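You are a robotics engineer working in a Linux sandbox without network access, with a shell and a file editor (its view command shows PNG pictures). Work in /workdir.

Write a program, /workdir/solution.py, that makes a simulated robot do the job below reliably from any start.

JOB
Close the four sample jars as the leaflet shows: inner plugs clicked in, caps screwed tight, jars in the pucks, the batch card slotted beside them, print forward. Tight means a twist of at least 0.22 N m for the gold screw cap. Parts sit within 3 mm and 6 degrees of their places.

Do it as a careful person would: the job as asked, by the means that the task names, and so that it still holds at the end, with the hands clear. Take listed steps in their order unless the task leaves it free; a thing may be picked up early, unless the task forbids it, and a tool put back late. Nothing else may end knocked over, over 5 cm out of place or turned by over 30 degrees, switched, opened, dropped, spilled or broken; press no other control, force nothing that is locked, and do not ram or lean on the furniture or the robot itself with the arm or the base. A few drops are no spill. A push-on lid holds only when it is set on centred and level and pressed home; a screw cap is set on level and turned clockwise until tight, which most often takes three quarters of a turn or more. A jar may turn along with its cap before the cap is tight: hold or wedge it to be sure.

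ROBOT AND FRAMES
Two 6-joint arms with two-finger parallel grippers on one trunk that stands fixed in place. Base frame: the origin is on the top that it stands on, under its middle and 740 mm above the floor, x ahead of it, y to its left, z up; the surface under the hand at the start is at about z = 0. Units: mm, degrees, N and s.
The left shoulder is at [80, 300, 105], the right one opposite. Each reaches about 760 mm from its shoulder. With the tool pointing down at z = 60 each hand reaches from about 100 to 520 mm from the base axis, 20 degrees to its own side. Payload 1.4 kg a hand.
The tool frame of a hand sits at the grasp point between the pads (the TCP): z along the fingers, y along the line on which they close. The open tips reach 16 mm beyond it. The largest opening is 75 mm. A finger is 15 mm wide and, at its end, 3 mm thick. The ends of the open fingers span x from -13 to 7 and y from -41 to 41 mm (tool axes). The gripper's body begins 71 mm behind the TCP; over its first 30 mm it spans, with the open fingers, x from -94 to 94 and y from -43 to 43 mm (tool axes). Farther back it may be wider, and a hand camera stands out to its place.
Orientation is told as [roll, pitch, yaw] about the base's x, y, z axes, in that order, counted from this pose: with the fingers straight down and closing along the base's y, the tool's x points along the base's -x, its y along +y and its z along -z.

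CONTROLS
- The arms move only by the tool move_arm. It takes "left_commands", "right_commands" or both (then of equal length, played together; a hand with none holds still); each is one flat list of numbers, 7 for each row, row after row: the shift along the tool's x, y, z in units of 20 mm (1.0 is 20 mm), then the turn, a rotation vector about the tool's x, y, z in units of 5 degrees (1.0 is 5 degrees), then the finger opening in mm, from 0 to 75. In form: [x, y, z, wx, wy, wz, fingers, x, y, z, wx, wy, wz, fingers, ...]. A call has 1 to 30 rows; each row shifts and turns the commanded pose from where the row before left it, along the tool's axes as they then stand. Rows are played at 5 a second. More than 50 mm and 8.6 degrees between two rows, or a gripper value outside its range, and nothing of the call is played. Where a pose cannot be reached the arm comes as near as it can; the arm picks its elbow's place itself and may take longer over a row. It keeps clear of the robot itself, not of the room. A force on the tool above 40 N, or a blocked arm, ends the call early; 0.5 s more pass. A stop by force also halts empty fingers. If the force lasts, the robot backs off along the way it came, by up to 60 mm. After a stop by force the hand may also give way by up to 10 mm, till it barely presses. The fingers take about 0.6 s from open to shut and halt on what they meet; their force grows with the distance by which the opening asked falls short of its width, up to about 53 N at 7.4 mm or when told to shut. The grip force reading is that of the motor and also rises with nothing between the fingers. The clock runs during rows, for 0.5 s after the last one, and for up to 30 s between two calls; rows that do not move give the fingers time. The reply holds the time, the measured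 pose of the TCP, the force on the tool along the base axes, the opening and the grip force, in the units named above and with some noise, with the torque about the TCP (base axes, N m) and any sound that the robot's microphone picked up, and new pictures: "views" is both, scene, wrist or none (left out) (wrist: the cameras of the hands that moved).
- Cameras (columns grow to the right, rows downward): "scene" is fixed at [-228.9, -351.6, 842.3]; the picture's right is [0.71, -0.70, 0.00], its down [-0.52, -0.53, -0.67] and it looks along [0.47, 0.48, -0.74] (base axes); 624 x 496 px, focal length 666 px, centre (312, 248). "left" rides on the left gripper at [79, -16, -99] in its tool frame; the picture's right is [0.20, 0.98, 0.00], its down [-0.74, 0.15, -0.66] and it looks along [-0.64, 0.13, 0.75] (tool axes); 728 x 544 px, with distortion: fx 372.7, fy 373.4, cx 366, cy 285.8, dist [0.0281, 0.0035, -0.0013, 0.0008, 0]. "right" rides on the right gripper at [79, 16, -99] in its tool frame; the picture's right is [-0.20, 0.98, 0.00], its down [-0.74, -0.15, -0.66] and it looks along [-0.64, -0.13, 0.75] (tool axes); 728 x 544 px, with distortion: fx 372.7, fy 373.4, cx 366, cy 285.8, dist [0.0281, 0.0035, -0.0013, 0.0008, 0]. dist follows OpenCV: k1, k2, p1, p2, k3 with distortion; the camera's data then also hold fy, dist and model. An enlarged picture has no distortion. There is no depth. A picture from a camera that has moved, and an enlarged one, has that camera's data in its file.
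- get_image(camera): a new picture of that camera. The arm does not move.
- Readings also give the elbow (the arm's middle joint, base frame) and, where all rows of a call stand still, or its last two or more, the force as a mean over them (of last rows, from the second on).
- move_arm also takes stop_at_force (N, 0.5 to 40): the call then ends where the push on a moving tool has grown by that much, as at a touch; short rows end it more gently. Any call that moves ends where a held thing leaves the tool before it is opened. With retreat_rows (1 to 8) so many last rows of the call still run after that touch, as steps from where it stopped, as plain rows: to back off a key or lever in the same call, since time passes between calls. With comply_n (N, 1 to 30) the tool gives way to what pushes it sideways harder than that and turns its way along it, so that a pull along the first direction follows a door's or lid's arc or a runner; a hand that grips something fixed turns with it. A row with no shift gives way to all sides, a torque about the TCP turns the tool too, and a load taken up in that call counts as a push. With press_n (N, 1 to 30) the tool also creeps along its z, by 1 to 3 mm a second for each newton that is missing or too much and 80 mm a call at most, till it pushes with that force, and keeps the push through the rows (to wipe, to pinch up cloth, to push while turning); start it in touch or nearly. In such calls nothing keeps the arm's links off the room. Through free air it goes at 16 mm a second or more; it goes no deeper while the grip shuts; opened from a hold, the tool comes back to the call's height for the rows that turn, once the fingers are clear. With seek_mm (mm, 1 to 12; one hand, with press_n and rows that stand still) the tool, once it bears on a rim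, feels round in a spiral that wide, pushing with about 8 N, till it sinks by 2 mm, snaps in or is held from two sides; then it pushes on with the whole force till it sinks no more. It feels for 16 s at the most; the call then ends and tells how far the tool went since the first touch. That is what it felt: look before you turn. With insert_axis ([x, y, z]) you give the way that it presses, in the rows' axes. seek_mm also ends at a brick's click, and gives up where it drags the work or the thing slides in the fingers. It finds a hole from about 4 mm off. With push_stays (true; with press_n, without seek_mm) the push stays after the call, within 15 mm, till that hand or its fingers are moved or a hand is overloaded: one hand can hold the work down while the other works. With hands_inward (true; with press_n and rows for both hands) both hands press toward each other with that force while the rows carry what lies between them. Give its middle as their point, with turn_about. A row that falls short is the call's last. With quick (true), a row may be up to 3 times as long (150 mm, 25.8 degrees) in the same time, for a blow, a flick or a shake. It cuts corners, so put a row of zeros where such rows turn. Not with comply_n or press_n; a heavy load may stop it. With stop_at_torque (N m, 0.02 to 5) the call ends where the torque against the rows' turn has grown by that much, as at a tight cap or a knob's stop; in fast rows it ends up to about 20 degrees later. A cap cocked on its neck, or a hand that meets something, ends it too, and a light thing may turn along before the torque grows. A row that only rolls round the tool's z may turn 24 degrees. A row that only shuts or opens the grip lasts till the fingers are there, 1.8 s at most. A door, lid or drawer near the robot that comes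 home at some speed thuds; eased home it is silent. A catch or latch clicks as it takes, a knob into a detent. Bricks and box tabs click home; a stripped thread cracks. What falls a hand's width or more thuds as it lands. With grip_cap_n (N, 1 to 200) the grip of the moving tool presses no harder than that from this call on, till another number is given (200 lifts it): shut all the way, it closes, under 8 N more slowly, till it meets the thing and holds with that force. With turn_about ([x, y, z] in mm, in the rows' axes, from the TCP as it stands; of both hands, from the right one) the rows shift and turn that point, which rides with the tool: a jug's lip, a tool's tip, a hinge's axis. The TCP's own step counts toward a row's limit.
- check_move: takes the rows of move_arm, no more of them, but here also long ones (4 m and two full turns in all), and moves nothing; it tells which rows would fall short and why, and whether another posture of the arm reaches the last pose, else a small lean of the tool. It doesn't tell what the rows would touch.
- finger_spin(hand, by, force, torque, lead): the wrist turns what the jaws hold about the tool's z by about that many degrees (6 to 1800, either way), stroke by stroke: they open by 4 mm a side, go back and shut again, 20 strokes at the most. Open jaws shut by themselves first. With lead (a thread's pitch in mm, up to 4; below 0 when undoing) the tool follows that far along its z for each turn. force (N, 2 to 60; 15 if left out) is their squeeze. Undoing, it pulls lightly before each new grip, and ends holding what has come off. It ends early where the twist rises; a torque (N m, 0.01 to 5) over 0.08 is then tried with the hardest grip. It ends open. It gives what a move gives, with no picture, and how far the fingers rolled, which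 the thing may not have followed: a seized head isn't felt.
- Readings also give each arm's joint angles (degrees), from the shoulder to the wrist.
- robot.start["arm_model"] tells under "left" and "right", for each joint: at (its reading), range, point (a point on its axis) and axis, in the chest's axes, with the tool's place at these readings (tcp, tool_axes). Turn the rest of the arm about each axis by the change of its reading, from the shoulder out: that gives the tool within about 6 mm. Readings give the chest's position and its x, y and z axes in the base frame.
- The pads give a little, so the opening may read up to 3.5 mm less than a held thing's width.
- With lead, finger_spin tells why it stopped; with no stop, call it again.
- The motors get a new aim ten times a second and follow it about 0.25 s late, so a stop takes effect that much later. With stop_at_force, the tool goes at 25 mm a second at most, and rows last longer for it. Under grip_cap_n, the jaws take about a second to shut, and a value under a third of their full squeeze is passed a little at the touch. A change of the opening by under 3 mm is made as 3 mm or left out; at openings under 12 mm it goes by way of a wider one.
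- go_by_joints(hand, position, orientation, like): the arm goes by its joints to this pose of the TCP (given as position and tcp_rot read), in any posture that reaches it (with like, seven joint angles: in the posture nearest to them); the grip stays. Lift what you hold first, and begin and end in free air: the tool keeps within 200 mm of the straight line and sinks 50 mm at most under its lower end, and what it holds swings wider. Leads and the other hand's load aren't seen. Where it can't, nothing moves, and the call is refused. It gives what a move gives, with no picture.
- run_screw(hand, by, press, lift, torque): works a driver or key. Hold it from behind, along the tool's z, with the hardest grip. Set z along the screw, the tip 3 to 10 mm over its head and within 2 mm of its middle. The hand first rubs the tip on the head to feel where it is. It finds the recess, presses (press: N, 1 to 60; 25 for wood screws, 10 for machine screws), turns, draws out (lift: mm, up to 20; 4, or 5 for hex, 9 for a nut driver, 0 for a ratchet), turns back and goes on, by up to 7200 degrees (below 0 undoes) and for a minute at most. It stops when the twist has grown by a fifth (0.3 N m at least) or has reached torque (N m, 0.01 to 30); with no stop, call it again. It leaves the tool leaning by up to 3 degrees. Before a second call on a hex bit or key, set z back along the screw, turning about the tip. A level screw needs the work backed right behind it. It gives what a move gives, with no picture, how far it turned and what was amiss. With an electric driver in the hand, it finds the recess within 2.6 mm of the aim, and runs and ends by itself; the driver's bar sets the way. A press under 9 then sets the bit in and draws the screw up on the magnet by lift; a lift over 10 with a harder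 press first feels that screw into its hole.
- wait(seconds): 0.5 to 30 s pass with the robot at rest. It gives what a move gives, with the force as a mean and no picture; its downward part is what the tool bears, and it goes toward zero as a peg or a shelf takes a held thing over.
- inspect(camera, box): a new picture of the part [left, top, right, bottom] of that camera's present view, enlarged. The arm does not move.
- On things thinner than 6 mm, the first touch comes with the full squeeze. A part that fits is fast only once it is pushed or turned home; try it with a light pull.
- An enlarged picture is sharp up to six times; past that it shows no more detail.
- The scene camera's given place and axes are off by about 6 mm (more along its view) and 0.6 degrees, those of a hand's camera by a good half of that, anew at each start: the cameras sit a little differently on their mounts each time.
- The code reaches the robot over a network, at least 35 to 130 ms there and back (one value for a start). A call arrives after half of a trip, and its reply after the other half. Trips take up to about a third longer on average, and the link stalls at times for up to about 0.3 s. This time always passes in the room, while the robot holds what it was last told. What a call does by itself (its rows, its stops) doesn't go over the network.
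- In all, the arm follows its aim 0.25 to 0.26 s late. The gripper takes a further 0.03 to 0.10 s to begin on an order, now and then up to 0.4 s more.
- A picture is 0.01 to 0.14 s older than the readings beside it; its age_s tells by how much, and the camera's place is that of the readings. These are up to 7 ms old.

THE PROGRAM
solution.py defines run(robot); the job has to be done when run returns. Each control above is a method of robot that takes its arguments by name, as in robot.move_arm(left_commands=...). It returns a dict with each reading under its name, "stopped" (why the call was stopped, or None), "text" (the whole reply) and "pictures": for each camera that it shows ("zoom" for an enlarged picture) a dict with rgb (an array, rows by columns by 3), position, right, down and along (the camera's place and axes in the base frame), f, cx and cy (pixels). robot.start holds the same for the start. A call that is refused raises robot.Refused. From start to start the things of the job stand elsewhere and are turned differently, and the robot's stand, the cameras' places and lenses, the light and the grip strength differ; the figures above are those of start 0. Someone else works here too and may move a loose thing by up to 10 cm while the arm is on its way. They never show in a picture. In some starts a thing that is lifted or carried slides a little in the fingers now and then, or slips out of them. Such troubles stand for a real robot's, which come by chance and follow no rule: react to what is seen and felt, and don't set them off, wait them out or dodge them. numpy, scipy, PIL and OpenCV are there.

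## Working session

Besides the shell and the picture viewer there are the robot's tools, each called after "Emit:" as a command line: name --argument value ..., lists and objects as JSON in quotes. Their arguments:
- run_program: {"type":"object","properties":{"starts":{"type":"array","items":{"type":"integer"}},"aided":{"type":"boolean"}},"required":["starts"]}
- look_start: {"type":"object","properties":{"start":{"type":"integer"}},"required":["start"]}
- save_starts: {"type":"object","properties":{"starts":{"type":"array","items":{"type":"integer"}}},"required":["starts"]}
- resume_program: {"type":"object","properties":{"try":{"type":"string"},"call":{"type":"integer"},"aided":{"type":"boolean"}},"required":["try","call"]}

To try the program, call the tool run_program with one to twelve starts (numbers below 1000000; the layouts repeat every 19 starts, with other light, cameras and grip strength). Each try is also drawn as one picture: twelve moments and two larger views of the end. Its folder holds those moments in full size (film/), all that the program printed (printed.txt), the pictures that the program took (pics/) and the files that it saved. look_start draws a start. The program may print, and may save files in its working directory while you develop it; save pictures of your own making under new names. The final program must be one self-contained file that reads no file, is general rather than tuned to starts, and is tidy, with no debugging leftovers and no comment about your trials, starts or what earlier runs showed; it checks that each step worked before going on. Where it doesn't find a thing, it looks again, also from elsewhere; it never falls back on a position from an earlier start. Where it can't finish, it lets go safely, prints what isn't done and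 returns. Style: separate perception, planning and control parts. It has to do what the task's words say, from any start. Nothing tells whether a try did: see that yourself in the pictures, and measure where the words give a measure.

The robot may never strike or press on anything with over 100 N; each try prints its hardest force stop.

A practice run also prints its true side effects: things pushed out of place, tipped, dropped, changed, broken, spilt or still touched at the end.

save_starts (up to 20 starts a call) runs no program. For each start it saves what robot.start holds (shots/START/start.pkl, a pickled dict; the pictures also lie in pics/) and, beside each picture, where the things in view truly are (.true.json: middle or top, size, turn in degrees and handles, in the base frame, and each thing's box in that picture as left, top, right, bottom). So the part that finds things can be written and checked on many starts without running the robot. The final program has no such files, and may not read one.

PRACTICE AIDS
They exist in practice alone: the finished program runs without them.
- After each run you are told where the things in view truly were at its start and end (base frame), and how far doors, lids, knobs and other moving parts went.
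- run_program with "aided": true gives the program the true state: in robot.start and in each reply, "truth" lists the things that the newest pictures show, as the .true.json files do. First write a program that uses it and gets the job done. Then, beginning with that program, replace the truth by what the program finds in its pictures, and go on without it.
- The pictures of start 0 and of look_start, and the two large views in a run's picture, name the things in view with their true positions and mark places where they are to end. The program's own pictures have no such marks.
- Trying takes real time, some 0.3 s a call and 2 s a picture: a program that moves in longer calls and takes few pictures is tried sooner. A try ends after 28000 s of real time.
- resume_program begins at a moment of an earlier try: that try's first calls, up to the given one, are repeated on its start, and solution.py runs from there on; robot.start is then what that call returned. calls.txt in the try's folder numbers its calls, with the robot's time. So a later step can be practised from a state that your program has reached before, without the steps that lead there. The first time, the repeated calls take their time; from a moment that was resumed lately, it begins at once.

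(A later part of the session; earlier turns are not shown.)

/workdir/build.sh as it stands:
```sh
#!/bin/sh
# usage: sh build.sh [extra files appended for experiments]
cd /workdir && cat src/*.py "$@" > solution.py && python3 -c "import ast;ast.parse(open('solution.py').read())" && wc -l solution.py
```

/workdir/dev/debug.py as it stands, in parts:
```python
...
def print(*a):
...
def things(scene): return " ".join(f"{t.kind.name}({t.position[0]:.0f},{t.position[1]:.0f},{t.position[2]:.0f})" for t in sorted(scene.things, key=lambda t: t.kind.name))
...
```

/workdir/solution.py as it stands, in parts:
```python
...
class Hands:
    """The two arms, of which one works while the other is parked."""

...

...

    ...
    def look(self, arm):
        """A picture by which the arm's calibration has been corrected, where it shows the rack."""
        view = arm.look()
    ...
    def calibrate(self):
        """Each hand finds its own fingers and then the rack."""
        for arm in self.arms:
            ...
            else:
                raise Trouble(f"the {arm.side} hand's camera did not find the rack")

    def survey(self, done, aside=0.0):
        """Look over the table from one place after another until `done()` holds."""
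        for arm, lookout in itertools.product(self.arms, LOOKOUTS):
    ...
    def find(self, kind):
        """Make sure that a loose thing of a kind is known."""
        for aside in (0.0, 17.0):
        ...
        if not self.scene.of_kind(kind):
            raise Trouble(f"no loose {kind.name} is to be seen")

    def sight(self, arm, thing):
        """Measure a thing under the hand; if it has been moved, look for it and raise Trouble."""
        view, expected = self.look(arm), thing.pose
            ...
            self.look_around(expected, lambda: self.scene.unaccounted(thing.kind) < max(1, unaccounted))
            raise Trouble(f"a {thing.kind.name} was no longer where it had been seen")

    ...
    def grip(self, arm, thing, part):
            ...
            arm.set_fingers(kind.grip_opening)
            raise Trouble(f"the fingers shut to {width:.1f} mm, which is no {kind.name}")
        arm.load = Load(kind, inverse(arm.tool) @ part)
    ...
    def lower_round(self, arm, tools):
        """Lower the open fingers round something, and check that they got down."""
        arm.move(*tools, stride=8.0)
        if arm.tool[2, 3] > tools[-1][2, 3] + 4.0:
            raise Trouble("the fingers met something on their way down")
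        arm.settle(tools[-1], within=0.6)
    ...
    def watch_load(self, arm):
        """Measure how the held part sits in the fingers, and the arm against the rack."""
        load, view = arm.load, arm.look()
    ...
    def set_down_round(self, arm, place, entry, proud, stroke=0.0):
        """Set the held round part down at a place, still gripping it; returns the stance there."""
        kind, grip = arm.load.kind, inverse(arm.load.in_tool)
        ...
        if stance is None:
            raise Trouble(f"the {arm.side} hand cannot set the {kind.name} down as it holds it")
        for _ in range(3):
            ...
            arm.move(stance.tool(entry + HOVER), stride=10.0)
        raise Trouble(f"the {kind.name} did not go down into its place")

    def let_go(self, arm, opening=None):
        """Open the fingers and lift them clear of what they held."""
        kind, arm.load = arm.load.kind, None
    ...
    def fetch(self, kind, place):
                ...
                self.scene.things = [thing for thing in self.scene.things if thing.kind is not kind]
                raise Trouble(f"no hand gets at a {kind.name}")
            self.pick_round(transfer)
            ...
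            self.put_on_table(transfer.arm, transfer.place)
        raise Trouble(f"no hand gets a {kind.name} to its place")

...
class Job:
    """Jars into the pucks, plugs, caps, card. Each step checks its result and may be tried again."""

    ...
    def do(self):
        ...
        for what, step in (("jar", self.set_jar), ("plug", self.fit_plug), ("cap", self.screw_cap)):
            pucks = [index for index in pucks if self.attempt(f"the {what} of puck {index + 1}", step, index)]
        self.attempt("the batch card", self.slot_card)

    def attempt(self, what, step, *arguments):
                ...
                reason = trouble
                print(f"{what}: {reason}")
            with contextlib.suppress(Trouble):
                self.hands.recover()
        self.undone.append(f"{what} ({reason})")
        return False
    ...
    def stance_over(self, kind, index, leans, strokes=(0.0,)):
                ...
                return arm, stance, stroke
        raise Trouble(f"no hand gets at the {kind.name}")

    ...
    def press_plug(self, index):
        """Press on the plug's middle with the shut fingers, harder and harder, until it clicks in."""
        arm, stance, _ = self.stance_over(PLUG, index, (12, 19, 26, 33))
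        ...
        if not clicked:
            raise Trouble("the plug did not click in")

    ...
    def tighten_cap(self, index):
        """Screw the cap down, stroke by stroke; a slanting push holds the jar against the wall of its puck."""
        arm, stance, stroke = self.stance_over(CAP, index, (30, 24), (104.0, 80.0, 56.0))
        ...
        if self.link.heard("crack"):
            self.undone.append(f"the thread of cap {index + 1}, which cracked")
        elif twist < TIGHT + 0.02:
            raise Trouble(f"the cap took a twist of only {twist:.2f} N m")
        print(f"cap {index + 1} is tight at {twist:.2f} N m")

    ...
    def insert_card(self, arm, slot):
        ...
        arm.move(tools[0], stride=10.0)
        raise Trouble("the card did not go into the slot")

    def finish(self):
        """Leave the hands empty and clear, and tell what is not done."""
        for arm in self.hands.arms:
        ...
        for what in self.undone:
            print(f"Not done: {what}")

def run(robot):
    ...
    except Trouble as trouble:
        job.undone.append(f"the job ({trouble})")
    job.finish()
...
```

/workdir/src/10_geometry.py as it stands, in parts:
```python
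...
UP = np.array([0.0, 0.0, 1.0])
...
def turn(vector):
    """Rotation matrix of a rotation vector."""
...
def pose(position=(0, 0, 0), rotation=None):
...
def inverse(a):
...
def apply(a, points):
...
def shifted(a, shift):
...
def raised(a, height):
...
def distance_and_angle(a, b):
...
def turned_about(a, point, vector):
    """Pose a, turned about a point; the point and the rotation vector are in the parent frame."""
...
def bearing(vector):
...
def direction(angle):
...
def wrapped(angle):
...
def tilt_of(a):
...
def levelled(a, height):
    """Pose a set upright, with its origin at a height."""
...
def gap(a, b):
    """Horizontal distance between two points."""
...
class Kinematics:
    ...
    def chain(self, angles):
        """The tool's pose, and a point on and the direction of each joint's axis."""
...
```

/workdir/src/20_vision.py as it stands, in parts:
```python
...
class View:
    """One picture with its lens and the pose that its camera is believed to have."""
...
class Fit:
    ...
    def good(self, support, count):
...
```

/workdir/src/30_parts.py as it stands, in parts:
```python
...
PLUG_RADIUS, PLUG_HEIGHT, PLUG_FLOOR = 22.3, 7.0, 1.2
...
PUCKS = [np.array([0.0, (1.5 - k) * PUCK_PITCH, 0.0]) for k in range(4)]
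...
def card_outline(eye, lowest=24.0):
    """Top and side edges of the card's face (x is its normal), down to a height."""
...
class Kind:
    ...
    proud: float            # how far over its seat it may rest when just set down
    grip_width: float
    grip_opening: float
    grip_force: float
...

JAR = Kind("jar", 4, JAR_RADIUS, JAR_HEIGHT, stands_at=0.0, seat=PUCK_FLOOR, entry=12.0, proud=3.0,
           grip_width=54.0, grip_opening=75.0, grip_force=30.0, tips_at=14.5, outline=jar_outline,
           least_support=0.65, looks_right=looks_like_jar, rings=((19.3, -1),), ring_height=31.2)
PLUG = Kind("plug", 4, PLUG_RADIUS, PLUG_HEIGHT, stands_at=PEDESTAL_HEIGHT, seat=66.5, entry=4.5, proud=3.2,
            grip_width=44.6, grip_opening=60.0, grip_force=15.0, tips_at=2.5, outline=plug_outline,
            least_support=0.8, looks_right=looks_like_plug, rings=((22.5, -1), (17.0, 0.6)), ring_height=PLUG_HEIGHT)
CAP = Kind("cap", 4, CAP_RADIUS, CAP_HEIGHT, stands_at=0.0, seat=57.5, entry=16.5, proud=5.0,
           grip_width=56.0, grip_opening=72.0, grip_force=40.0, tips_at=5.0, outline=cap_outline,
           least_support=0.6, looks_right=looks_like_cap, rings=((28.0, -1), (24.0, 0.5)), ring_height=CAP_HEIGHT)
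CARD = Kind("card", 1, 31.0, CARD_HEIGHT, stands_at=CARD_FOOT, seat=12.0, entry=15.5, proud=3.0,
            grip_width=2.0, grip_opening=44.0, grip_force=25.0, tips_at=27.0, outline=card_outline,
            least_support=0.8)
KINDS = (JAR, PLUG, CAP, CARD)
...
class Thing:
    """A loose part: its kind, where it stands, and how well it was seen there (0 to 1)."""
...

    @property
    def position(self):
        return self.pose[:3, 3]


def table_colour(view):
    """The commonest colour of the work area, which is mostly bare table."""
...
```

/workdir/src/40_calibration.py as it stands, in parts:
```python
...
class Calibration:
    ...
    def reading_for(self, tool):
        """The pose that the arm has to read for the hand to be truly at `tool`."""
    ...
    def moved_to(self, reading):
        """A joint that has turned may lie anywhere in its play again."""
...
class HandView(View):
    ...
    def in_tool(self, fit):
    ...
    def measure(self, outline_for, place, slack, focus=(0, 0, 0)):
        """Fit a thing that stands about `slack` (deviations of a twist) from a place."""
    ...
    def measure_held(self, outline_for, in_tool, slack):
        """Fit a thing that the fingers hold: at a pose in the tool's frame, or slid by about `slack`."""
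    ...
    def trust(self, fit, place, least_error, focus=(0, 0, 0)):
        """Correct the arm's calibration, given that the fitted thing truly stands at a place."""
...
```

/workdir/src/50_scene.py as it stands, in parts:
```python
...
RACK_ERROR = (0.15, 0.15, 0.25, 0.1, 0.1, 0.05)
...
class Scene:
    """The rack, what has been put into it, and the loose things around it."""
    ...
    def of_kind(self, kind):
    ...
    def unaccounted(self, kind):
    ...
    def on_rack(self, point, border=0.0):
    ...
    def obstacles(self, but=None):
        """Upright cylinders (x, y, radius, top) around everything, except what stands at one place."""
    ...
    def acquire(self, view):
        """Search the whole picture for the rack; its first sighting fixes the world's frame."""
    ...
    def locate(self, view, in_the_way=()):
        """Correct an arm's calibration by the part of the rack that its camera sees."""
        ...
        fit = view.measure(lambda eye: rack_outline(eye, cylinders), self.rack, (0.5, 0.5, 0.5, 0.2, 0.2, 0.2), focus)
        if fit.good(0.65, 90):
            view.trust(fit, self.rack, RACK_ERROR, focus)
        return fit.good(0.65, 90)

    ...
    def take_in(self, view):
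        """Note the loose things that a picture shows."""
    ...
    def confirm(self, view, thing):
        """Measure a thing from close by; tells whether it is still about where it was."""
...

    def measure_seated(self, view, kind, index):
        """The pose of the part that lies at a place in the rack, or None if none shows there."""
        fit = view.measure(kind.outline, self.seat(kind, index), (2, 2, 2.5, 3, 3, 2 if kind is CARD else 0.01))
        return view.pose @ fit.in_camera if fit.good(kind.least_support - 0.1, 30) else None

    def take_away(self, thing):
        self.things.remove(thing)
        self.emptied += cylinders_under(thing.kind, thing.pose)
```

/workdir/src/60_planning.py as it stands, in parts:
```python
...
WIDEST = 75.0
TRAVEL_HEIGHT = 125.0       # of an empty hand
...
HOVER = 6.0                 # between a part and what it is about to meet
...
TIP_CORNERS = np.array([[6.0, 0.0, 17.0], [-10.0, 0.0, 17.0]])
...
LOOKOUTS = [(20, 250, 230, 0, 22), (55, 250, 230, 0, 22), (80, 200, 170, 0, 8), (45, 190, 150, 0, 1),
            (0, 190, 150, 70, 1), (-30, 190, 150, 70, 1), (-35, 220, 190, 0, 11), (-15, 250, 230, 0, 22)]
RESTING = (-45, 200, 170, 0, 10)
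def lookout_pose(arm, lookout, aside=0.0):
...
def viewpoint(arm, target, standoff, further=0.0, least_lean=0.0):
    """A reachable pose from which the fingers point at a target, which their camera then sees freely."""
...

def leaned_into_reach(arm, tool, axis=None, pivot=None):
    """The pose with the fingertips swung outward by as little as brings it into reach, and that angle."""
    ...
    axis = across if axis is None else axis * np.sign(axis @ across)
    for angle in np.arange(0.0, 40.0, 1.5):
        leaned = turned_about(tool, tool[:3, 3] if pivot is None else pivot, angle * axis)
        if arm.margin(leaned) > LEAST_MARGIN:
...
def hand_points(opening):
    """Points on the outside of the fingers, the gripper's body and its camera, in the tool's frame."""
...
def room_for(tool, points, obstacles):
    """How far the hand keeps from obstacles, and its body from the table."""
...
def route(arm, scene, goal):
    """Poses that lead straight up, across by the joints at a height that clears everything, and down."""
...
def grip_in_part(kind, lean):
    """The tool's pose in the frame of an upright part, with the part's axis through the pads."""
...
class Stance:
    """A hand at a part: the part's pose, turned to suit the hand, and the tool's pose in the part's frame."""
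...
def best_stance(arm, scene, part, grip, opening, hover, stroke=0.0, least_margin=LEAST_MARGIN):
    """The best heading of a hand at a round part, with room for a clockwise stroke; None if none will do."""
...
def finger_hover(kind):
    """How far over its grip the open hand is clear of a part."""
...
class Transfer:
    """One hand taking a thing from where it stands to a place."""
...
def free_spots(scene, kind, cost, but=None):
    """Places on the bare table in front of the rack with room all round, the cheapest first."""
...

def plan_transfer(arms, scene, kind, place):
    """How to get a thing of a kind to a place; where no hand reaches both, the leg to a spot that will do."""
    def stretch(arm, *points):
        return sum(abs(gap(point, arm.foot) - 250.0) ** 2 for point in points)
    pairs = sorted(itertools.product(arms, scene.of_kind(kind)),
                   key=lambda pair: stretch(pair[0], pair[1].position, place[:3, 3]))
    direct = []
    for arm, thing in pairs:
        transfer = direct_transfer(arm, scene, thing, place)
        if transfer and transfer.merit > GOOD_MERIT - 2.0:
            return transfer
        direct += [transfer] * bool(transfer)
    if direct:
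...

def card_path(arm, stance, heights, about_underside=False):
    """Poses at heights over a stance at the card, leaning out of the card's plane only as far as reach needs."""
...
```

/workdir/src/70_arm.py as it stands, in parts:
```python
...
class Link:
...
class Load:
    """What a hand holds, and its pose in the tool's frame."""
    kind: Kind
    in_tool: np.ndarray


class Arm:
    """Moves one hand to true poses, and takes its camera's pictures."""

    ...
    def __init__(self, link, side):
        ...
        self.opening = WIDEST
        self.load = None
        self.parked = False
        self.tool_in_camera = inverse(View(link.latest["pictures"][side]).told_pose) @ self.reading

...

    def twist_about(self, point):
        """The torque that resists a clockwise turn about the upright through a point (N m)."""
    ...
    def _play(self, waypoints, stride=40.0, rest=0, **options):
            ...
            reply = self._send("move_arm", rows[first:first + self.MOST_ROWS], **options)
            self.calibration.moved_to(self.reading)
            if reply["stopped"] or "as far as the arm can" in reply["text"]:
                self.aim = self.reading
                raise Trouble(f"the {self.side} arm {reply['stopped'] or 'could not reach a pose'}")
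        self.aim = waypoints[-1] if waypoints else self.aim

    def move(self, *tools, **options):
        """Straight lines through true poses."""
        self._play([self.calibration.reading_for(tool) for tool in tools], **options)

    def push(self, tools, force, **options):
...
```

View /tmp/a.png

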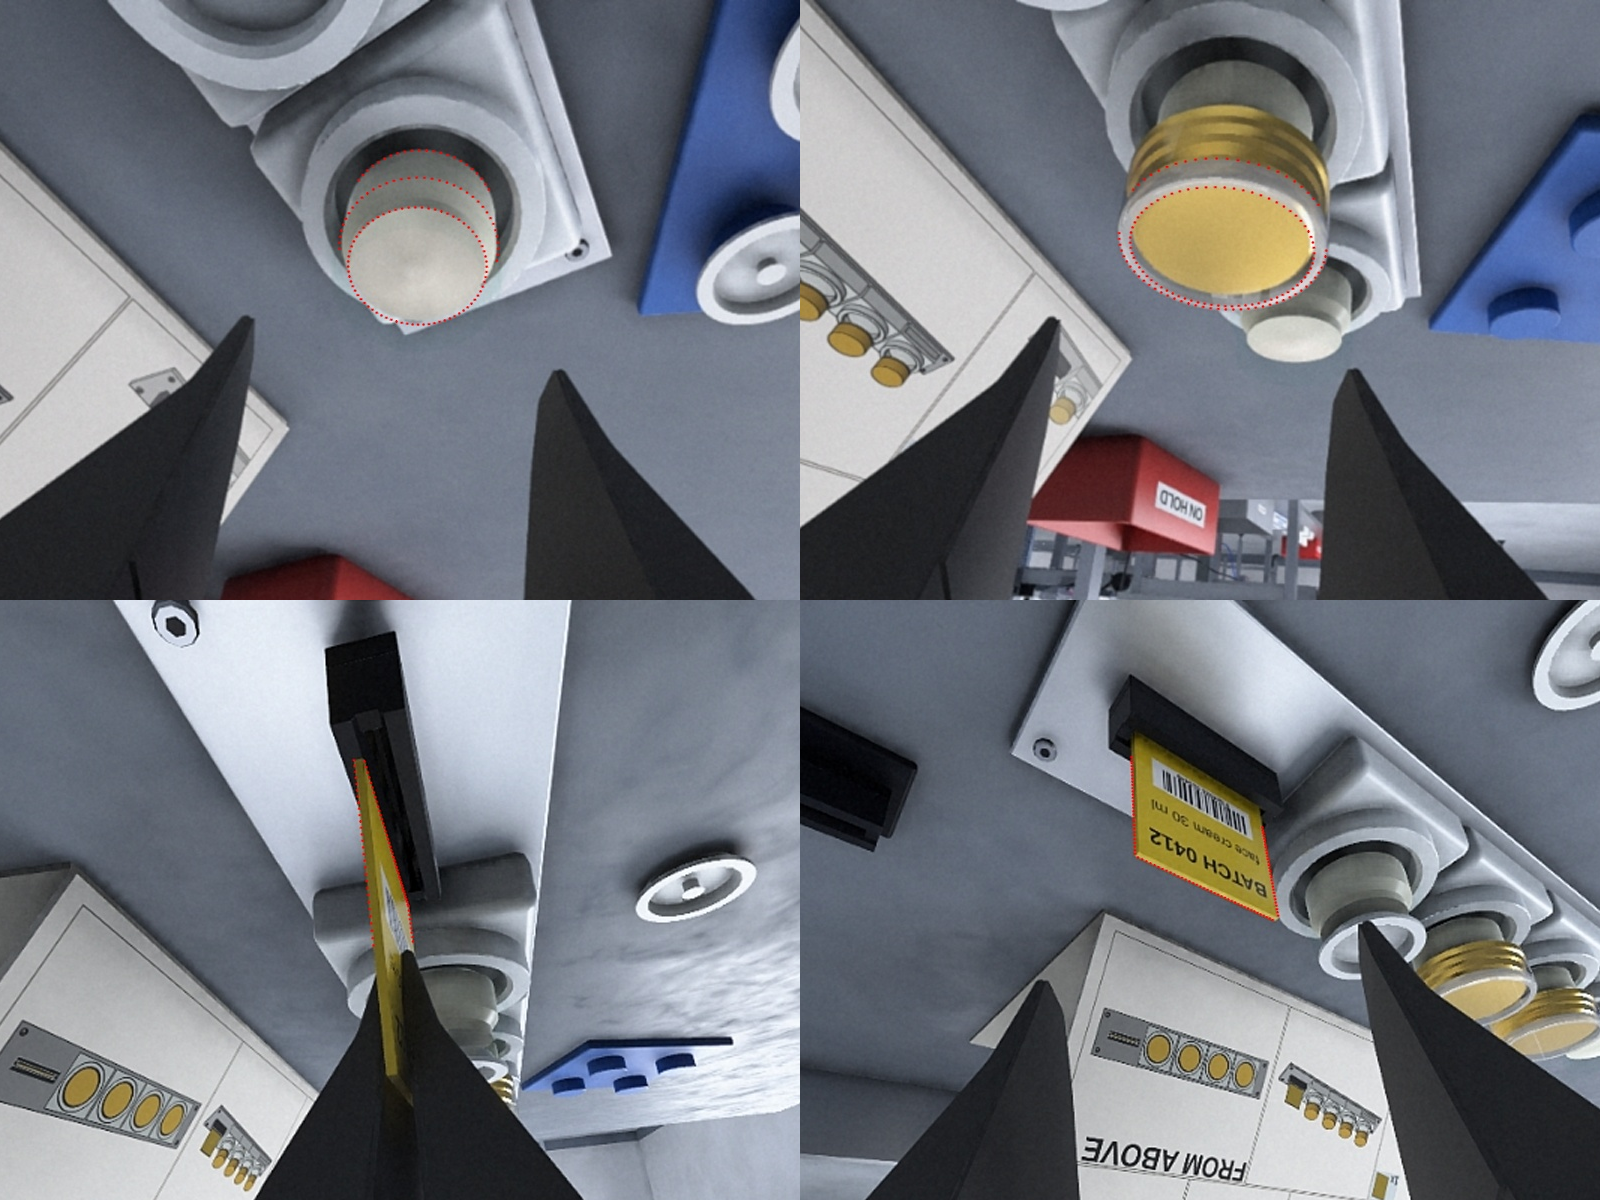

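```bash
cd /workdir
python3 - <<'E'
def sub(f,a,b):
    s=open(f).read(); assert a in s,(f,a); open(f,'w').write(s.replace(a,b,1))
f='src/70_arm.py'
sub(f,'''            self.calibration.moved_to(self.reading)
            if reply["stopped"] or "as far as the arm can" in reply["text"]:
                self.aim = self.reading
                raise Trouble(f"the {self.side} arm {reply['stopped'] or 'could not reach a pose'}")
        self.aim = waypoints[-1] if waypoints else self.aim
''','''            self.calibration.moved_to(self.reading)
            stopped = reply["stopped"] or ("could not reach a pose" if "as far as the arm can" in reply["text"] else "")
            if self.load and ("left the tool" in stopped or self.width < self.load.kind.grip_width / 4):
                self.lost, self.load = self.load.kind, None
                stopped = f"lost the {self.lost.name}"
            if stopped:
                self.aim = self.reading
                raise Trouble(f"the {self.side} arm {stopped}")
        self.aim = waypoints[-1] if waypoints else self.aim
''')
sub(f,"        self.load = None\n        self.parked","        self.load = None\n        self.lost = None        # the kind of part that has just slipped out\n        self.parked")
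sub(f,'''    def twist_about''','''    @property
    def held(self):
        """The pose of the part in the fingers."""
        return self.tool @ self.load.in_tool

    def twist_about''')
f='src/50_scene.py'
s=open(f).read(); i=s.index("    def measure_seated"); j=s.index("    def take_away")
s=s[:i]+'''    def measure_seated(self, view, kind, index):
        """The pose of the part that lies at or about a place in the rack, or None if none shows there."""
        yaw = 2.0 if kind is CARD else 0.01
        snug, loose = (view.measure(kind.outline, self.seat(kind, index), (*[shift] * 3, tilt, tilt, yaw))
                       for shift, tilt in ((0.8, 1.0), (3.0, 6.0)))
        fit = loose if loose.count > 1.08 * snug.count else snug
        return view.pose @ fit.in_camera if fit.good(kind.least_support - 0.1, 30) else None

    def lies_well(self, part, kind, index):
        """Whether a measured part is level and down at its place, as far as a picture can tell."""
        seat, (aside, above, tilt) = self.seat(kind, index), kind.seen_within
        return gap(part[:3, 3], seat[:3, 3]) < aside and part[2, 3] < seat[2, 3] + above and tilt_of(part) < tilt

'''+s[j:]
s=s.replace("        if fit.good(0.65, 90):\n            view.trust(fit, self.rack, RACK_ERROR, focus)\n        return fit.good(0.65, 90)","        if fit.good(0.6, 70):\n            view.trust(fit, self.rack, RACK_ERROR, focus)\n        return fit.good(0.6, 70)")
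open(f,'w').write(s)
f='src/30_parts.py'
sub(f,"    grip_width: float\n","    seen_within: tuple      # how far aside, how high and how tilted it may seem when seated\n    grip_width: float\n")
sub(f,"proud=3.0,\n           grip_width=54.0","proud=3.5,\n           seen_within=(4.0, 6.0, 6.0), grip_width=54.0")
sub(f,"proud=3.2,\n            grip_width=44.6","proud=3.2,\n            seen_within=(2.5, 2.8, 3.0), grip_width=44.6")
sub(f,"proud=5.0,\n           grip_width=56.0","proud=5.0,\n           seen_within=(3.5, 6.0, 4.0), grip_width=56.0")
sub(f,"proud=3.0,\n            grip_width=2.0","proud=3.0,\n            seen_within=(3.0, 3.0, 6.0), grip_width=2.0")
E
cat > src/80_hands.py <<'E'


# =============================================================================
# Control: looking for things, picking them up and setting them down
# =============================================================================

class Hands:
    """The two arms, of which one works while the other is parked."""

    LOOK_HEIGHT = 75.0      # over a grip, for a first look at what is to be gripped

    def __init__(self, robot):
        self.link = Link(robot)
        self.arms = [Arm(self.link, side) for side in ("left", "right")]
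        self.scene = Scene()

    def nearest(self, place):
        return min(self.arms, key=lambda arm: gap(place[:3, 3], arm.foot))

    def holding(self, kind):
        return next((arm for arm in self.arms if arm.load and arm.load.kind is kind), None)

    # ---- free moves

    def park(self, arm):
        if not arm.parked:
            arm.move(*route(arm, self.scene, lookout_pose(arm, RESTING)))
            arm.parked = True

    def travel(self, arm, tool):
        for other in self.arms:
            if other is not arm:
                self.park(other)
        arm.parked = False
        arm.move(*route(arm, self.scene, tool), rest=1)
        if distance_and_angle(arm.tool, tool)[0] > 6.0:
            arm.settle(tool, within=3.0)

    def rise(self, arm, height, axis=None):
        """Straight up; where reach needs it the hand leans, about an axis if one is given."""
        heights = np.linspace(0.0, height, 4)[1:]
        arm.move(*(leaned_into_reach(arm, raised(arm.tool, z), axis)[0] for z in heights), stride=16.0, rest=1)

    # ---- looking

    def look(self, arm):
        """A picture by which the arm's calibration has been corrected, where it shows the rack."""
        view = arm.look()
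        self.scene.locate(view)
        return view

    def views_of(self, place, standoff):
        """Pictures of a place from one side after another, taken by the nearer hand."""
        arm = self.nearest(place)
        for further in (0.0, 50.0, -50.0):
            tool = viewpoint(arm, place[:3, 3], standoff, further)
            if tool is not None and arm.could_follow(route(arm, self.scene, tool)):
                arm.opening = WIDEST
                self.travel(arm, tool)
                yield self.look(arm)

    def calibrate(self):
        """Each hand finds its own fingers and then the rack."""
        for arm in self.arms:
            fingers_found = arm.find_fingers(View(self.link.robot.start["pictures"][arm.side]))
            for tool in rack_viewpoints(arm, self.scene):
                self.travel(arm, tool)
                fingers_found = fingers_found or arm.find_fingers(arm.look())
                if self.scene.acquire(arm.look()):
                    break
            else:
                raise Trouble(f"the {arm.side} hand's camera did not find the rack")

    def survey(self, done, aside=0.0):
        """Look over the table from one place after another until `done()` holds."""
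        for arm, lookout in itertools.product(self.arms, LOOKOUTS):
            if not done():
                arm.opening = WIDEST
                self.travel(arm, lookout_pose(arm, lookout, aside))
                self.scene.take_in(self.look(arm))

    def look_for(self, kind, place, first_view=None):
        """Look round a place until every part of a kind is accounted for again."""
        for view in itertools.chain([first_view] if first_view else [], self.views_of(place, 170.0)):
            self.scene.take_in(view)
            if self.scene.unaccounted(kind) <= 0:
                return

    def find(self, kind):
        """Make sure that a loose thing of a kind is known."""
        for aside in (0.0, 17.0):
            self.survey(lambda: self.scene.of_kind(kind), aside)
        if not self.scene.of_kind(kind):
            raise Trouble(f"no loose {kind.name} is to be seen")

    def sight(self, arm, thing):
        """Measure a thing under the hand; if it has been moved, look for it and raise Trouble."""
        view = self.look(arm)
        if not self.scene.confirm(view, thing):
            self.scene.things.remove(thing)
            self.look_for(thing.kind, thing.pose, view)
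            raise Trouble(f"a {thing.kind.name} was no longer where it had been seen")

    # ---- picking up

    def lower_round(self, arm, tools):
        """Lower the open fingers round something, and check that they got down."""
        arm.move(*tools, stride=8.0)
        if arm.tool[2, 3] > tools[-1][2, 3] + 4.0:
            raise Trouble("the fingers met something on their way down")
        arm.settle(tools[-1])

    def shut_on(self, arm, kind, force):
        """Shut the fingers, and check that they stop at the width of a kind of part."""
        arm.set_fingers(0.0, force)
        width = arm.width
        if not max(kind.grip_width / 4, kind.grip_width - 4.5) < width < kind.grip_width + 1.5:
            arm.set_fingers(kind.grip_opening)
            raise Trouble(f"the fingers shut to {width:.1f} mm, which is no {kind.name}")

    def take(self, arm, thing, part):
        self.shut_on(arm, thing.kind, thing.kind.grip_force)
        arm.load = Load(thing.kind, inverse(arm.tool) @ part, thing.pose)
        self.scene.take_away(thing)

    def pick_round(self, transfer):
        arm, thing, stance = transfer.arm, transfer.thing, transfer.stance
        hover, arm.opening = finger_hover(thing.kind), thing.kind.grip_opening
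        self.travel(arm, leaned_into_reach(arm, stance.tool(self.LOOK_HEIGHT))[0])
        self.sight(arm, thing)
        stance.part[:3, 3] = thing.position
        arm.move(stance.tool(hover + 10.0), stance.tool(hover), stride=20.0)
        self.sight(arm, thing)
        stance.part[:3, 3] = thing.position
        arm.settle(stance.tool(hover), within=1.2)
        self.lower_round(arm, [stance.tool()])
        self.take(arm, thing, stance.part)
        arm.move(stance.tool(hover), stride=10.0)

    def pick_card(self, transfer):
        arm, card, stance = transfer.arm, transfer.thing, transfer.stance
        arm.opening = CARD.grip_opening
        for height in (self.LOOK_HEIGHT, 55.0):
            self.travel(arm, *card_path(arm, stance, [height]))
            self.sight(arm, card)
            stance.part = card.pose
        arm.settle(*card_path(arm, stance, [55.0]), within=1.2)
        self.lower_round(arm, card_path(arm, stance, [40.0, 25.0, 12.0, 0.0]))
        self.take(arm, card, card.pose)
        arm.load.in_tool = between_pads(arm.load.in_tool)
        arm.move(*card_path(arm, stance, [6.0, 12.0, 20.0, 32.0]), stride=5.0)

    # ---- carrying and setting down

    def watch_load(self, arm):
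        """Measure how the held part sits in the fingers, and the arm against the rack."""
        load, view = arm.load, arm.look()
        if load.kind is CARD:
            fit = view.measure_held(lambda eye: card_outline(eye, 0.0), load.in_tool, (0.4, 2.5, 2.5, 4, 0.4, 0.4))
        else:
            fit = view.measure_held(load.kind.outline, load.in_tool, (2, 2, 3, 4, 4, 0.01))
        if fit.good(0.5, 25):
            load.in_tool = view.in_tool(fit)
        self.scene.locate(view, [Thing(load.kind, view.tool @ load.in_tool, 1.0)])

    def hold_over(self, arm, place, height):
        """Bring the held part over a place, looking until the aim holds; returns the stance there."""
        def aim():
            stance = Stance(0.0, place, inverse(arm.load.in_tool))
            return card_path(arm, stance, [height], True)[0] if arm.load.kind is CARD else stance.tool(height)
        self.travel(arm, leaned_into_reach(arm, raised(aim(), 12.0))[0])
        self.watch_load(arm)
        for _ in range(4):
            aimed = arm.calibration.reading_for(aim())
            arm.move(aim(), stride=15.0, rest=1)
            self.watch_load(arm)
            if max(distance_and_angle(aimed, arm.calibration.reading_for(aim()))) < 1.5:
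                break
        return Stance(0.0, place, inverse(arm.load.in_tool))

    def set_down_round(self, arm, place, entry, proud, stroke=0.0):
        """Set the held round part down at a place, still gripping it; returns the stance there."""
        kind, grip = arm.load.kind, inverse(arm.load.in_tool)
        stance = best_stance(arm, self.scene, place, grip, kind.grip_opening, entry + HOVER, stroke, least_margin=1.0)
        if stance is None:
            raise Trouble(f"the {arm.side} hand cannot set the {kind.name} down as it holds it")
        for _ in range(3):
            stance = self.hold_over(arm, stance.part, entry + HOVER)
            arm.move(stance.tool(entry + 3.0))
            arm.settle(stance.tool(entry + 3.0))
            arm.move(stance.tool(-2.0), stride=4.0, rest=1)
            height = arm.held[2, 3] - place[2, 3]
            if height < proud and gap(arm.held[:3, 3], place[:3, 3]) < 3.0:
                arm.move(stance.tool(height + 0.5))
                return stance
            arm.move(stance.tool(entry + HOVER), stride=10.0)
        raise Trouble(f"the {kind.name} did not go down into its place")

    def insert_card(self, arm, slot):
        """Lower the held card into a slot, feeling along the slot if the card stands on an end of it."""
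        stance = self.hold_over(arm, slot, CARD.entry + HOVER)
        for along in (0.0, 1.5, -1.5, 3.0, -3.0):
            stance.part = slot @ pose([0.0, along, 0.0])
            over, *way_in = card_path(arm, stance, [CARD.entry + 3.0, 10.0, 5.0, -2.0], True)
            arm.move(over, stride=10.0)
            arm.settle(over)
            arm.move(*way_in, stride=4.0, rest=1)
            if arm.held[2, 3] < slot[2, 3] + CARD.proud:
                return
        arm.move(over, stride=10.0)
        raise Trouble("the card did not go into the slot")

    def let_go(self, arm):
        """Open the fingers and lift them clear of what they held."""
        kind, arm.load = arm.load.kind, None
        arm.set_fingers(16.0 if kind is CARD else kind.grip_opening)
        self.rise(arm, max(45.0, finger_hover(kind) + 10.0), np.cross(arm.tool[:3, 1], UP) if kind is CARD else None)

    def put_on_table(self, arm, spot):
        stance = self.set_down_round(arm, spot, 3.0, 5.0)
        self.scene.things.append(Thing(arm.load.kind, stance.part, 0.5))
        self.let_go(arm)

    def put_aside(self, arm):
        """Free a hand: the card goes back into its stand, another part onto the bare table."""
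        load = arm.load
        if load.kind is CARD:
            self.insert_card(arm, load.origin)
            self.scene.things.append(Thing(CARD, load.origin, 0.5))
            self.let_go(arm)
            return
        spots = free_spots(self.scene, load.kind, lambda spot: stretch(arm, spot) + 10.0 * gap(spot, arm.tool[:3, 3]))
        for spot in spots[:40:4]:
            if best_stance(arm, self.scene, spot, inverse(load.in_tool), load.kind.grip_opening, 2 * HOVER):
                self.put_on_table(arm, spot)
                return
        raise Trouble(f"there is no room to put the {load.kind.name} down")

    def fetch(self, kind, place):
        """Pick up a thing of a kind with a hand that can take it to a place; returns that arm."""
        for _ in range(3):
            if self.holding(kind):
                return self.holding(kind)
            self.find(kind)
            transfer = (plan_card_transfer if kind is CARD else plan_transfer)(self.arms, self.scene, kind, place)
            if transfer is None:
                self.scene.things = [thing for thing in self.scene.things if thing.kind is not kind]
                raise Trouble(f"no hand gets at a {kind.name}")
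            (self.pick_card if kind is CARD else self.pick_round)(transfer)
            if transfer.place is not place:
                self.put_on_table(transfer.arm, transfer.place)
        raise Trouble(f"no hand gets a {kind.name} to its place")

    # ---- after trouble

    def recover(self):
        """Put down what a hand still holds, lift the hands clear, and look for what they have lost."""
        for arm in self.arms:
            if arm.load and arm.load.kind is not CARD:
                self.put_aside(arm)
            elif not arm.load and not arm.parked:
                arm.set_fingers(max(arm.opening, min(WIDEST, arm.width + 12.0)))
                self.rise(arm, max(10.0, TRAVEL_HEIGHT - arm.tool[2, 3]))
            if arm.lost:
                kind, arm.lost = arm.lost, None
                self.look_for(kind, levelled(arm.tool, 0.0))
E
cat > src/90_job.py <<'E'


# =============================================================================
# The job, in the leaflet's order
# =============================================================================

TIGHT = 0.22                # N m
SLANT = 30.0                # degrees by which a push from the upright wedges a jar in its puck


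class Job:
    """Jars into the pucks, plugs, caps, card. Each step checks its result and may be tried again."""

    TRIES = 6
    PLUG_FORCES = (0, 16, 22, 27, 31, 35, 38)
    RUNNING_FORCES = (14, 14, 14)
    TIGHTENING_FORCES = (36, 36, 38, 38, 38)

    def __init__(self, robot):
        self.hands = Hands(robot)
        self.scene, self.link = self.hands.scene, self.hands.link
        self.undone = []

    def do(self):
        self.hands.calibrate()
        self.hands.survey(lambda: all(self.scene.unaccounted(kind) <= 0 for kind in KINDS))
        pucks = range(len(PUCKS))
        for what, step in (("jar", self.set_jar), ("plug", self.fit_plug), ("cap", self.screw_cap)):
            pucks = [index for index in pucks if self.attempt(f"the {what} of puck {index + 1}", step, index)]
        self.attempt("the batch card", self.slot_card)

    def attempt(self, what, step, *arguments):
        for _ in range(self.TRIES):
            try:
                step(*arguments)
                return True
            except Trouble as trouble:
                reason = trouble
                print(f"{what}: {reason}")
            with contextlib.suppress(Trouble):
                self.hands.recover()
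        self.undone.append(f"{what} ({reason})")
        return False

    def finish(self):
        """Leave the hands empty and clear, and tell what is not done."""
        for arm in self.hands.arms:
            with contextlib.suppress(Trouble):
                if arm.load:
                    self.hands.put_aside(arm)
            with contextlib.suppress(Trouble):
                self.hands.park(arm)
        for what in self.undone:
            print(f"Not done: {what}")

    # ---- checking a place in the rack

    def find_at_seat(self, arm, kind, index):
        """The pose of the part at a place in the rack; if it looks amiss, it is looked at from other sides."""
        views = itertools.chain([self.hands.look(arm)], self.hands.views_of(self.scene.seat(kind, index), 130.0))
        amiss = []
        for view in views:
            part = self.scene.measure_seated(view, kind, index)
            if part is not None and self.scene.lies_well(part, kind, index):
                return part
            amiss += [] if part is None else [part]
            if len(amiss) == (1 if kind is PLUG else 2):
                break
        if not amiss:
            self.scene.seated.remove((kind, index))
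            self.hands.look_for(kind, levelled(self.scene.seat(kind, index), 0.0))
            raise Trouble(f"the {kind.name} is not to be seen at its place")
        return amiss[-1]

    def check_seated(self, arm, kind, index):
        """A part that does not lie well counts as loose again, and is the next to be picked up."""
        part = self.find_at_seat(arm, kind, index)
        if not self.scene.lies_well(part, kind, index):
            self.scene.seated.remove((kind, index))
            self.scene.things.append(Thing(kind, part, 1.0))
            raise Trouble(f"the {kind.name} does not lie well at its place")

    def stand_over(self, kind, index, leans, strokes=(0.0,)):
        """Bring the nearer hand over a part in the rack; returns the arm, its stance and the stroke it has room for."""
        seat = self.scene.seat(kind, index)
        arm = self.hands.nearest(seat)
        for stroke, lean in itertools.product(strokes, leans):
            grip = grip_in_part(kind, lean)
            stance = best_stance(arm, self.scene, seat, grip, kind.grip_opening, finger_hover(kind), stroke)
            if stance:
                arm.opening = kind.grip_opening
                self.hands.travel(arm, leaned_into_reach(arm, stance.tool(45.0))[0])
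                return arm, stance, stroke
        raise Trouble(f"no hand gets at the {kind.name}")

    # ---- jars

    def set_jar(self, index):
        seat = self.scene.seat(JAR, index)
        arm = self.hands.nearest(seat)
        if (JAR, index) not in self.scene.seated:
            arm = self.hands.fetch(JAR, seat)
            self.hands.set_down_round(arm, seat, JAR.entry, JAR.proud)
            self.scene.seated.append((JAR, index))
            self.hands.let_go(arm)
        self.check_seated(arm, JAR, index)

    # ---- plugs

    def fit_plug(self, index):
        if (PLUG, index) not in self.scene.seated:
            seat = self.scene.seat(PLUG, index)
            arm = self.hands.fetch(PLUG, seat)
            self.link.heard()
            self.hands.set_down_round(arm, seat, PLUG.entry, PLUG.proud)
            self.scene.seated.append((PLUG, index))
            self.hands.let_go(arm)
        for _ in range(4):
            arm, stance, _ = self.stand_over(PLUG, index, (12, 19, 26, 33))
            plug = self.find_at_seat(arm, PLUG, index)
            if self.scene.lies_well(plug, PLUG, index):
                return self.press_plug(arm, stance)
            self.straighten_plug(arm, stance, plug)
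        raise Trouble("the plug does not lie level in the jar's mouth")

    def fingertip_over(self, arm, stance, point):
        """Shut the fingers and hold their tip just over a point; returns the pose in which it touches."""
        rotation = stance.tool()[:3, :3]
        touching = pose(point - rotation @ TIP_CORNERS[0], rotation)
        if distance_and_angle(arm.tool, touching)[1] > 10.0:
            self.hands.travel(arm, leaned_into_reach(arm, raised(touching, 40.0))[0])
        arm.set_fingers(0.0, 10.0)
        arm.move(raised(touching, HOVER + 3.0), stride=15.0)
        arm.settle(raised(touching, HOVER + 3.0), within=1.0)
        return touching

    def straighten_plug(self, arm, stance, plug):
        """Press the raised side of a crooked plug down on the jar's rim, and draw the plug into the mouth."""
        offset = (plug[:3, 3] - stance.part[:3, 3]) * [1, 1, 0]
        raised_side = direction(bearing(offset - 17.0 * plug[:3, 2]))
        point = stance.part[:3, 3] + offset + 15.0 * raised_side + (PLUG.entry + PLUG_HEIGHT) * UP
        flat = self.fingertip_over(arm, stance, point)
        centred = shifted(flat, -offset - 1.5 * raised_side - 3.5 * UP)
        arm.push([flat], -2.0 * UP, stride=3.0, rest=1)
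        arm.push([centred], -2.0 * UP - 1.5 * raised_side, stride=1.5, rest=1)
        arm.move(raised(centred, 3 * HOVER), stride=6.0)

    def press_plug(self, arm, stance):
        """Press on the plug's middle with the shut fingers, harder and harder, until it clicks in."""
        touching = self.fingertip_over(arm, stance, apply(stance.part, PLUG_HEIGHT * UP))
        for force in self.PLUG_FORCES:
            arm.push([touching], -force * UP, stride=5.0, rest=1)
            clicked = self.link.heard("snap", "click")
            if clicked:
                break
        arm.move(touching, raised(touching, 2 * HOVER), stride=12.0)
        if not clicked:
            raise Trouble("the plug did not click in")

    # ---- caps

    def screw_cap(self, index):
        if (CAP, index) not in self.scene.seated:
            seat = self.scene.seat(CAP, index)
            arm = self.hands.fetch(CAP, seat)
            stance = self.hands.set_down_round(arm, seat, CAP.entry, CAP.proud, stroke=60.0)
            self.scene.seated.append((CAP, index))
            self.turn_cap(arm, stance, 60.0, -7.0 * UP)
            self.hands.let_go(arm)
        self.tighten_cap(index)

    def turn_cap(self, arm, stance, stroke, force):
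        """One clockwise stroke under a push."""
        arm.push([stance.tool()], force, stride=8.0)
        arm.push([stance.tool(0.0, angle) for angle in np.linspace(0.0, stroke, math.ceil(stroke / 6.0))[1:]], force)
        arm.move(stance.tool(0.0, stroke), stride=12.0)

    def feel_twist(self, arm, stance, angles, force, enough=math.inf):
        """Turn clockwise step by step under a push; returns the mean twist felt over the last steps."""
        twists, last = [], angles[0]
        arm.push([stance.tool(0.0, last)], force, stride=8.0)
        for angle in angles[1:]:
            arm.push([stance.tool(0.0, (last + angle) / 2), stance.tool(0.0, angle)], force)
            twists.append(arm.twist_about(stance.part[:3, 3]))
            last = angle
            if len(twists) > 5 and np.mean(twists[-5:]) > enough:
                break
        arm.move(stance.tool(0.0, last), stride=12.0)
        return np.mean(twists[-5:])

    def regrip(self, arm, stance):
        """Take the open fingers back to the beginning of a stroke, and shut them on the cap."""
        arm.set_fingers(CAP.grip_opening)
        turned = wrapped(bearing(stance.tool()[:3, 1]) - bearing(arm.tool[:3, 1]))
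        arm.move(*(stance.tool(0.0, angle) for angle in np.linspace(turned, 0.0, 2 + int(abs(turned) / 7.5))[1:]))
        arm.settle(stance.tool(), within=1.0)
        self.hands.shut_on(arm, CAP, 200.0)

    def tighten_cap(self, index):
        """Screw the cap down, stroke by stroke; a slanting push holds the jar against the wall of its puck."""
        arm, stance, stroke = self.stand_over(CAP, index, (30, 24), (104.0, 80.0, 56.0))
        self.check_seated(arm, CAP, index)
        outward = direction(bearing(stance.part[:3, 3] - arm.foot))
        slanting = math.sin(math.radians(SLANT)) * outward - math.cos(math.radians(SLANT)) * UP
        angles, hover = np.arange(0.0, stroke + 1.0, 8.0), finger_hover(CAP)
        self.hands.travel(arm, stance.tool(hover))
        arm.settle(stance.tool(hover), within=1.2)
        self.hands.lower_round(arm, [stance.tool()])
        friction, twist = self.feel_twist(arm, stance, angles[:8], 0.0 * UP), 0.0
        self.link.heard()
        for force in self.RUNNING_FORCES:
            self.regrip(arm, stance)
            self.turn_cap(arm, stance, stroke, force * slanting)
        for force in self.TIGHTENING_FORCES:
            if twist < TIGHT + 0.07:
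                self.regrip(arm, stance)
                felt = self.feel_twist(arm, stance, angles, force * slanting, friction + TIGHT + 0.07)
                twist = max(twist, felt - friction)
        arm.set_fingers(CAP.grip_opening)
        self.hands.rise(arm, 45.0)
        self.check_seated(arm, CAP, index)
        if self.link.heard("crack"):
            self.undone.append(f"the thread of cap {index + 1}, which cracked")
        elif twist < TIGHT + 0.02:
            raise Trouble(f"the cap took a twist of only {twist:.2f} N m")
        print(f"cap {index + 1} is tight at {twist:.2f} N m")

    # ---- the card

    def slot_card(self):
        slot = self.scene.seat(CARD, 0)
        arm = self.hands.nearest(slot)
        if (CARD, 0) not in self.scene.seated:
            arm = self.hands.fetch(CARD, slot)
            self.hands.insert_card(arm, slot)
            self.scene.seated.append((CARD, 0))
            self.hands.let_go(arm)
        arm.opening = WIDEST
        self.hands.travel(arm, viewpoint(arm, slot[:3, 3] + 40.0 * UP, 110.0, least_lean=15.0))
        self.check_seated(arm, CARD, 0)


def run(robot):
    job = Job(robot)
    try:
        job.do()
    except Trouble as trouble:
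        job.undone.append(f"the job ({trouble})")
    job.finish()
E
python3 - <<'E'
def sub(f,a,b):
    s=open(f).read(); assert a in s,(f,a); open(f,'w').write(s.replace(a,b,1))
sub('src/70_arm.py','''    """What a hand holds, and its pose in the tool's frame."""
    kind: Kind
    in_tool: np.ndarray
''','''    """What a hand holds, its pose in the tool's frame, and where it was taken from."""
    kind: Kind
    in_tool: np.ndarray
    origin: np.ndarray
''')
f='src/60_planning.py'
sub(f,'''def leaned_into_reach''','''def rack_viewpoints(arm, scene):
    """Poses from which to search for the rack, the likeliest first."""
    tools = []
    if scene.rack is not None:
        pucks = sorted(apply(scene.rack, PUCKS), key=lambda puck: gap(puck, arm.foot))
        tools += [viewpoint(arm, puck, standoff, least_lean=20.0) for standoff in (210, 160) for puck in pucks[:2]]
    tools += [lookout_pose(arm, lookout, aside) for aside in (0, -15, 15) for lookout in LOOKOUTS[:2]]
    return [tool for tool in tools if tool is not None]


def leaned_into_reach''')
sub(f,'''def plan_transfer(arms, scene, kind, place):
    """How to get a thing of a kind to a place; where no hand reaches both, the leg to a spot that will do."""
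    def stretch(arm, *points):
        return sum(abs(gap(point, arm.foot) - 250.0) ** 2 for point in points)
    pairs = sorted(itertools.product(arms, scene.of_kind(kind)),
''','''def stretch(arm, *points):
    """A measure of how far points lie from where an arm works with ease."""
    return sum((gap(point, arm.foot) - 250.0) ** 2 for point in points)


def plan_transfer(arms, scene, kind, place):
    """How to get a thing of a kind to a place; where no hand reaches both, the leg to a spot that will do."""
    in_the_way = [thing for thing in scene.of_kind(kind) if scene.on_rack(thing.position)]
    pairs = sorted(itertools.product(arms, in_the_way or scene.of_kind(kind)),
''')
s=open(f).read(); i=s.index("def card_path")
s=s[:i]+'''def card_lean(arm, stance, height, about_underside=False):
    """The pose at a height over a stance at the card, leaning out of the card's plane as reach needs, and that lean."""
    pivot = raised(stance.part, height)[:3, 3] if about_underside else None
    return leaned_into_reach(arm, stance.tool(height), stance.part[:3, 1], pivot)


def card_path(arm, stance, heights, about_underside=False):
    return [card_lean(arm, stance, height, about_underside)[0] for height in heights]


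def between_pads(card_in_tool):
    """The card's pose in the tool's frame once the pads have drawn it flat between them."""
    normal = card_in_tool[:3, 0]
    flat = turned_about(card_in_tool, np.zeros(3), np.degrees(np.cross(normal, [0, np.sign(normal[1]), 0])))
    flat[1, 3] = 0.0
    return flat


def plan_card_transfer(arms, scene, kind, slot):
    """The grip on the card's faces with which one hand reaches both its stand and the slot best, or None."""
    ways, card = [], scene.of_kind(kind)[0]
    around_card, around_slot = scene.obstacles(but=card.position), scene.obstacles(but=slot[:3, 3])
    for arm, heading, lean in itertools.product(arms, (90, -90), range(-20, 61, 10)):
        for along, higher in ((0, 0), (-12, 0), (12, 0), (0, 15)):
            grip = pose([0, along, higher], turn([0, 0, heading])) @ grip_in_part(CARD, lean)
            source, target = Stance(0.0, card.pose, grip), Stance(0.0, slot, grip)
            taken, pick_lean = card_lean(arm, source, 0.0)
            slot_lean = card_lean(arm, target, CARD.entry, True)[1] if pick_lean < 14.0 else math.inf
            if slot_lean < 8.0:
                room = min(room_for(taken, hand_points(CARD.grip_opening), around_card),
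                           room_for(target.tool(), hand_points(16.0), around_slot))
                merit = min(room, 10.0) - pick_lean - 2 * slot_lean - 0.05 * (abs(lean - 10) + abs(along) + higher)
                ways += [Transfer(merit, arm, card, source, slot)] * bool(room > 2.0)
    return max(ways, key=lambda way: way.merit, default=None)
'''
s=s.replace("    for angle in np.arange(0.0, 40.0, 1.5):\n","    for angle in np.arange(0.0, 40.0, 1.5):\n")
open(f,'w').write(s)
E
cat > dev/plan_test.py <<'E'
# offline: plan the whole job on the true layouts
from lib import *
class L:
    def __init__(s,st): s.latest=st
Arm.could_follow=lambda s,t: True
racks=pickle.load(open('racks.pkl','rb')) if glob.glob('racks.pkl') else None
def lean_of(g): return -math.degrees(math.atan2(-g[0,2],-g[2,2]))
def layout(n):
    st=pickle.load(open(f'../shots/{n}/start.pkl','rb')); T={}
    for f in glob.glob(f'../shots/{n}/**/*.true.json',recursive=True):
        for t in json.load(open(f))['things']: T[(t['name'],tuple(t['centre'][:2]))]=t
    sc=Scene(); sc.rack=racks[n]
    for t in T.values():
        for k in KINDS:
            if t['name'].endswith(k.name): sc.things.append(Thing(k,pose([*t['centre'][:2],k.stands_at],turn([0,0,t['yaw']+90 if k is CARD else 0])),1))
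    return st,sc
if __name__=='__main__':
  for n in map(int,sys.argv[1:] or range(19)):
    st,sc=layout(n); arms=[Arm(L(st),h) for h in('left','right')]; out=[]; t0=time.time()
    miss=[sc.unaccounted(k) for k in KINDS]
    for k in KINDS:
        for i in range(k.count):
            seat=sc.seat(k,i)
            for _ in range(3):
                if not sc.of_kind(k): out.append('?'); break
                tr=(plan_card_transfer if k is CARD else plan_transfer)(arms,sc,k,seat)
                if tr is None: out.append(f'{k.name}:NONE'); break
                out.append(f"{k.name[0] if k is not CARD else 'CARD'}{tr.arm.side[0].upper()}{lean_of(tr.stance.grip) if k is not CARD else math.degrees(math.acos(-tr.stance.grip[2,2])):.0f}/{tr.merit:.0f}"+('' if tr.place is seat else '>'))
                sc.take_away(tr.thing)
                if tr.place is seat: break
                sc.things.append(Thing(k,tr.place,1))
            sc.seated.append((k,i))
            if k is CAP:
                arm=min(arms,key=lambda a:gap(seat[:3,3],a.foot))
                ok=next(((s,l) for s,l in itertools.product((104.,80.,56.),(30,24)) if best_stance(arm,sc,seat,grip_in_part(k,l),k.grip_opening,finger_hover(k),s)),None)
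                if ok!=(104.,30): out.append(f'[{ok}]')
    print(n,miss,' '.join(out),f'{time.time()-t0:.0f}s',flush=True)
E
ls dev; grep -l racks dev/*.py; sh build.sh
```

```text
ba.py
ba2.py
base.py
cal.pkl
cover.py
debug.py
e1.py
e2.py
e3.py
fing.py
fr.py
fr2.py
kin0.py
lib.py
meas.py
mk.py
mont.py
plan_test.py
prof.py
racks.py
rv.py
slot.py
t_cal1.py
t_cal2.py
t_cal3.py
t_card.py
t_find.py
t_first.py
t_load.py
t_log.py
t_map.py
t_rack.py
t_stiff.py
tips.py
v1.py
v2.py
x1.py
x2.py
x3.py
x4.py
x5.py
x6.py
x7.py
x_calib.py
x_common.py
x_plug.py
x_plug2.py
x_plug3.py
x_side.py
x_survey.py
dev/plan_test.py
dev/t_card.py
1930 solution.py
```

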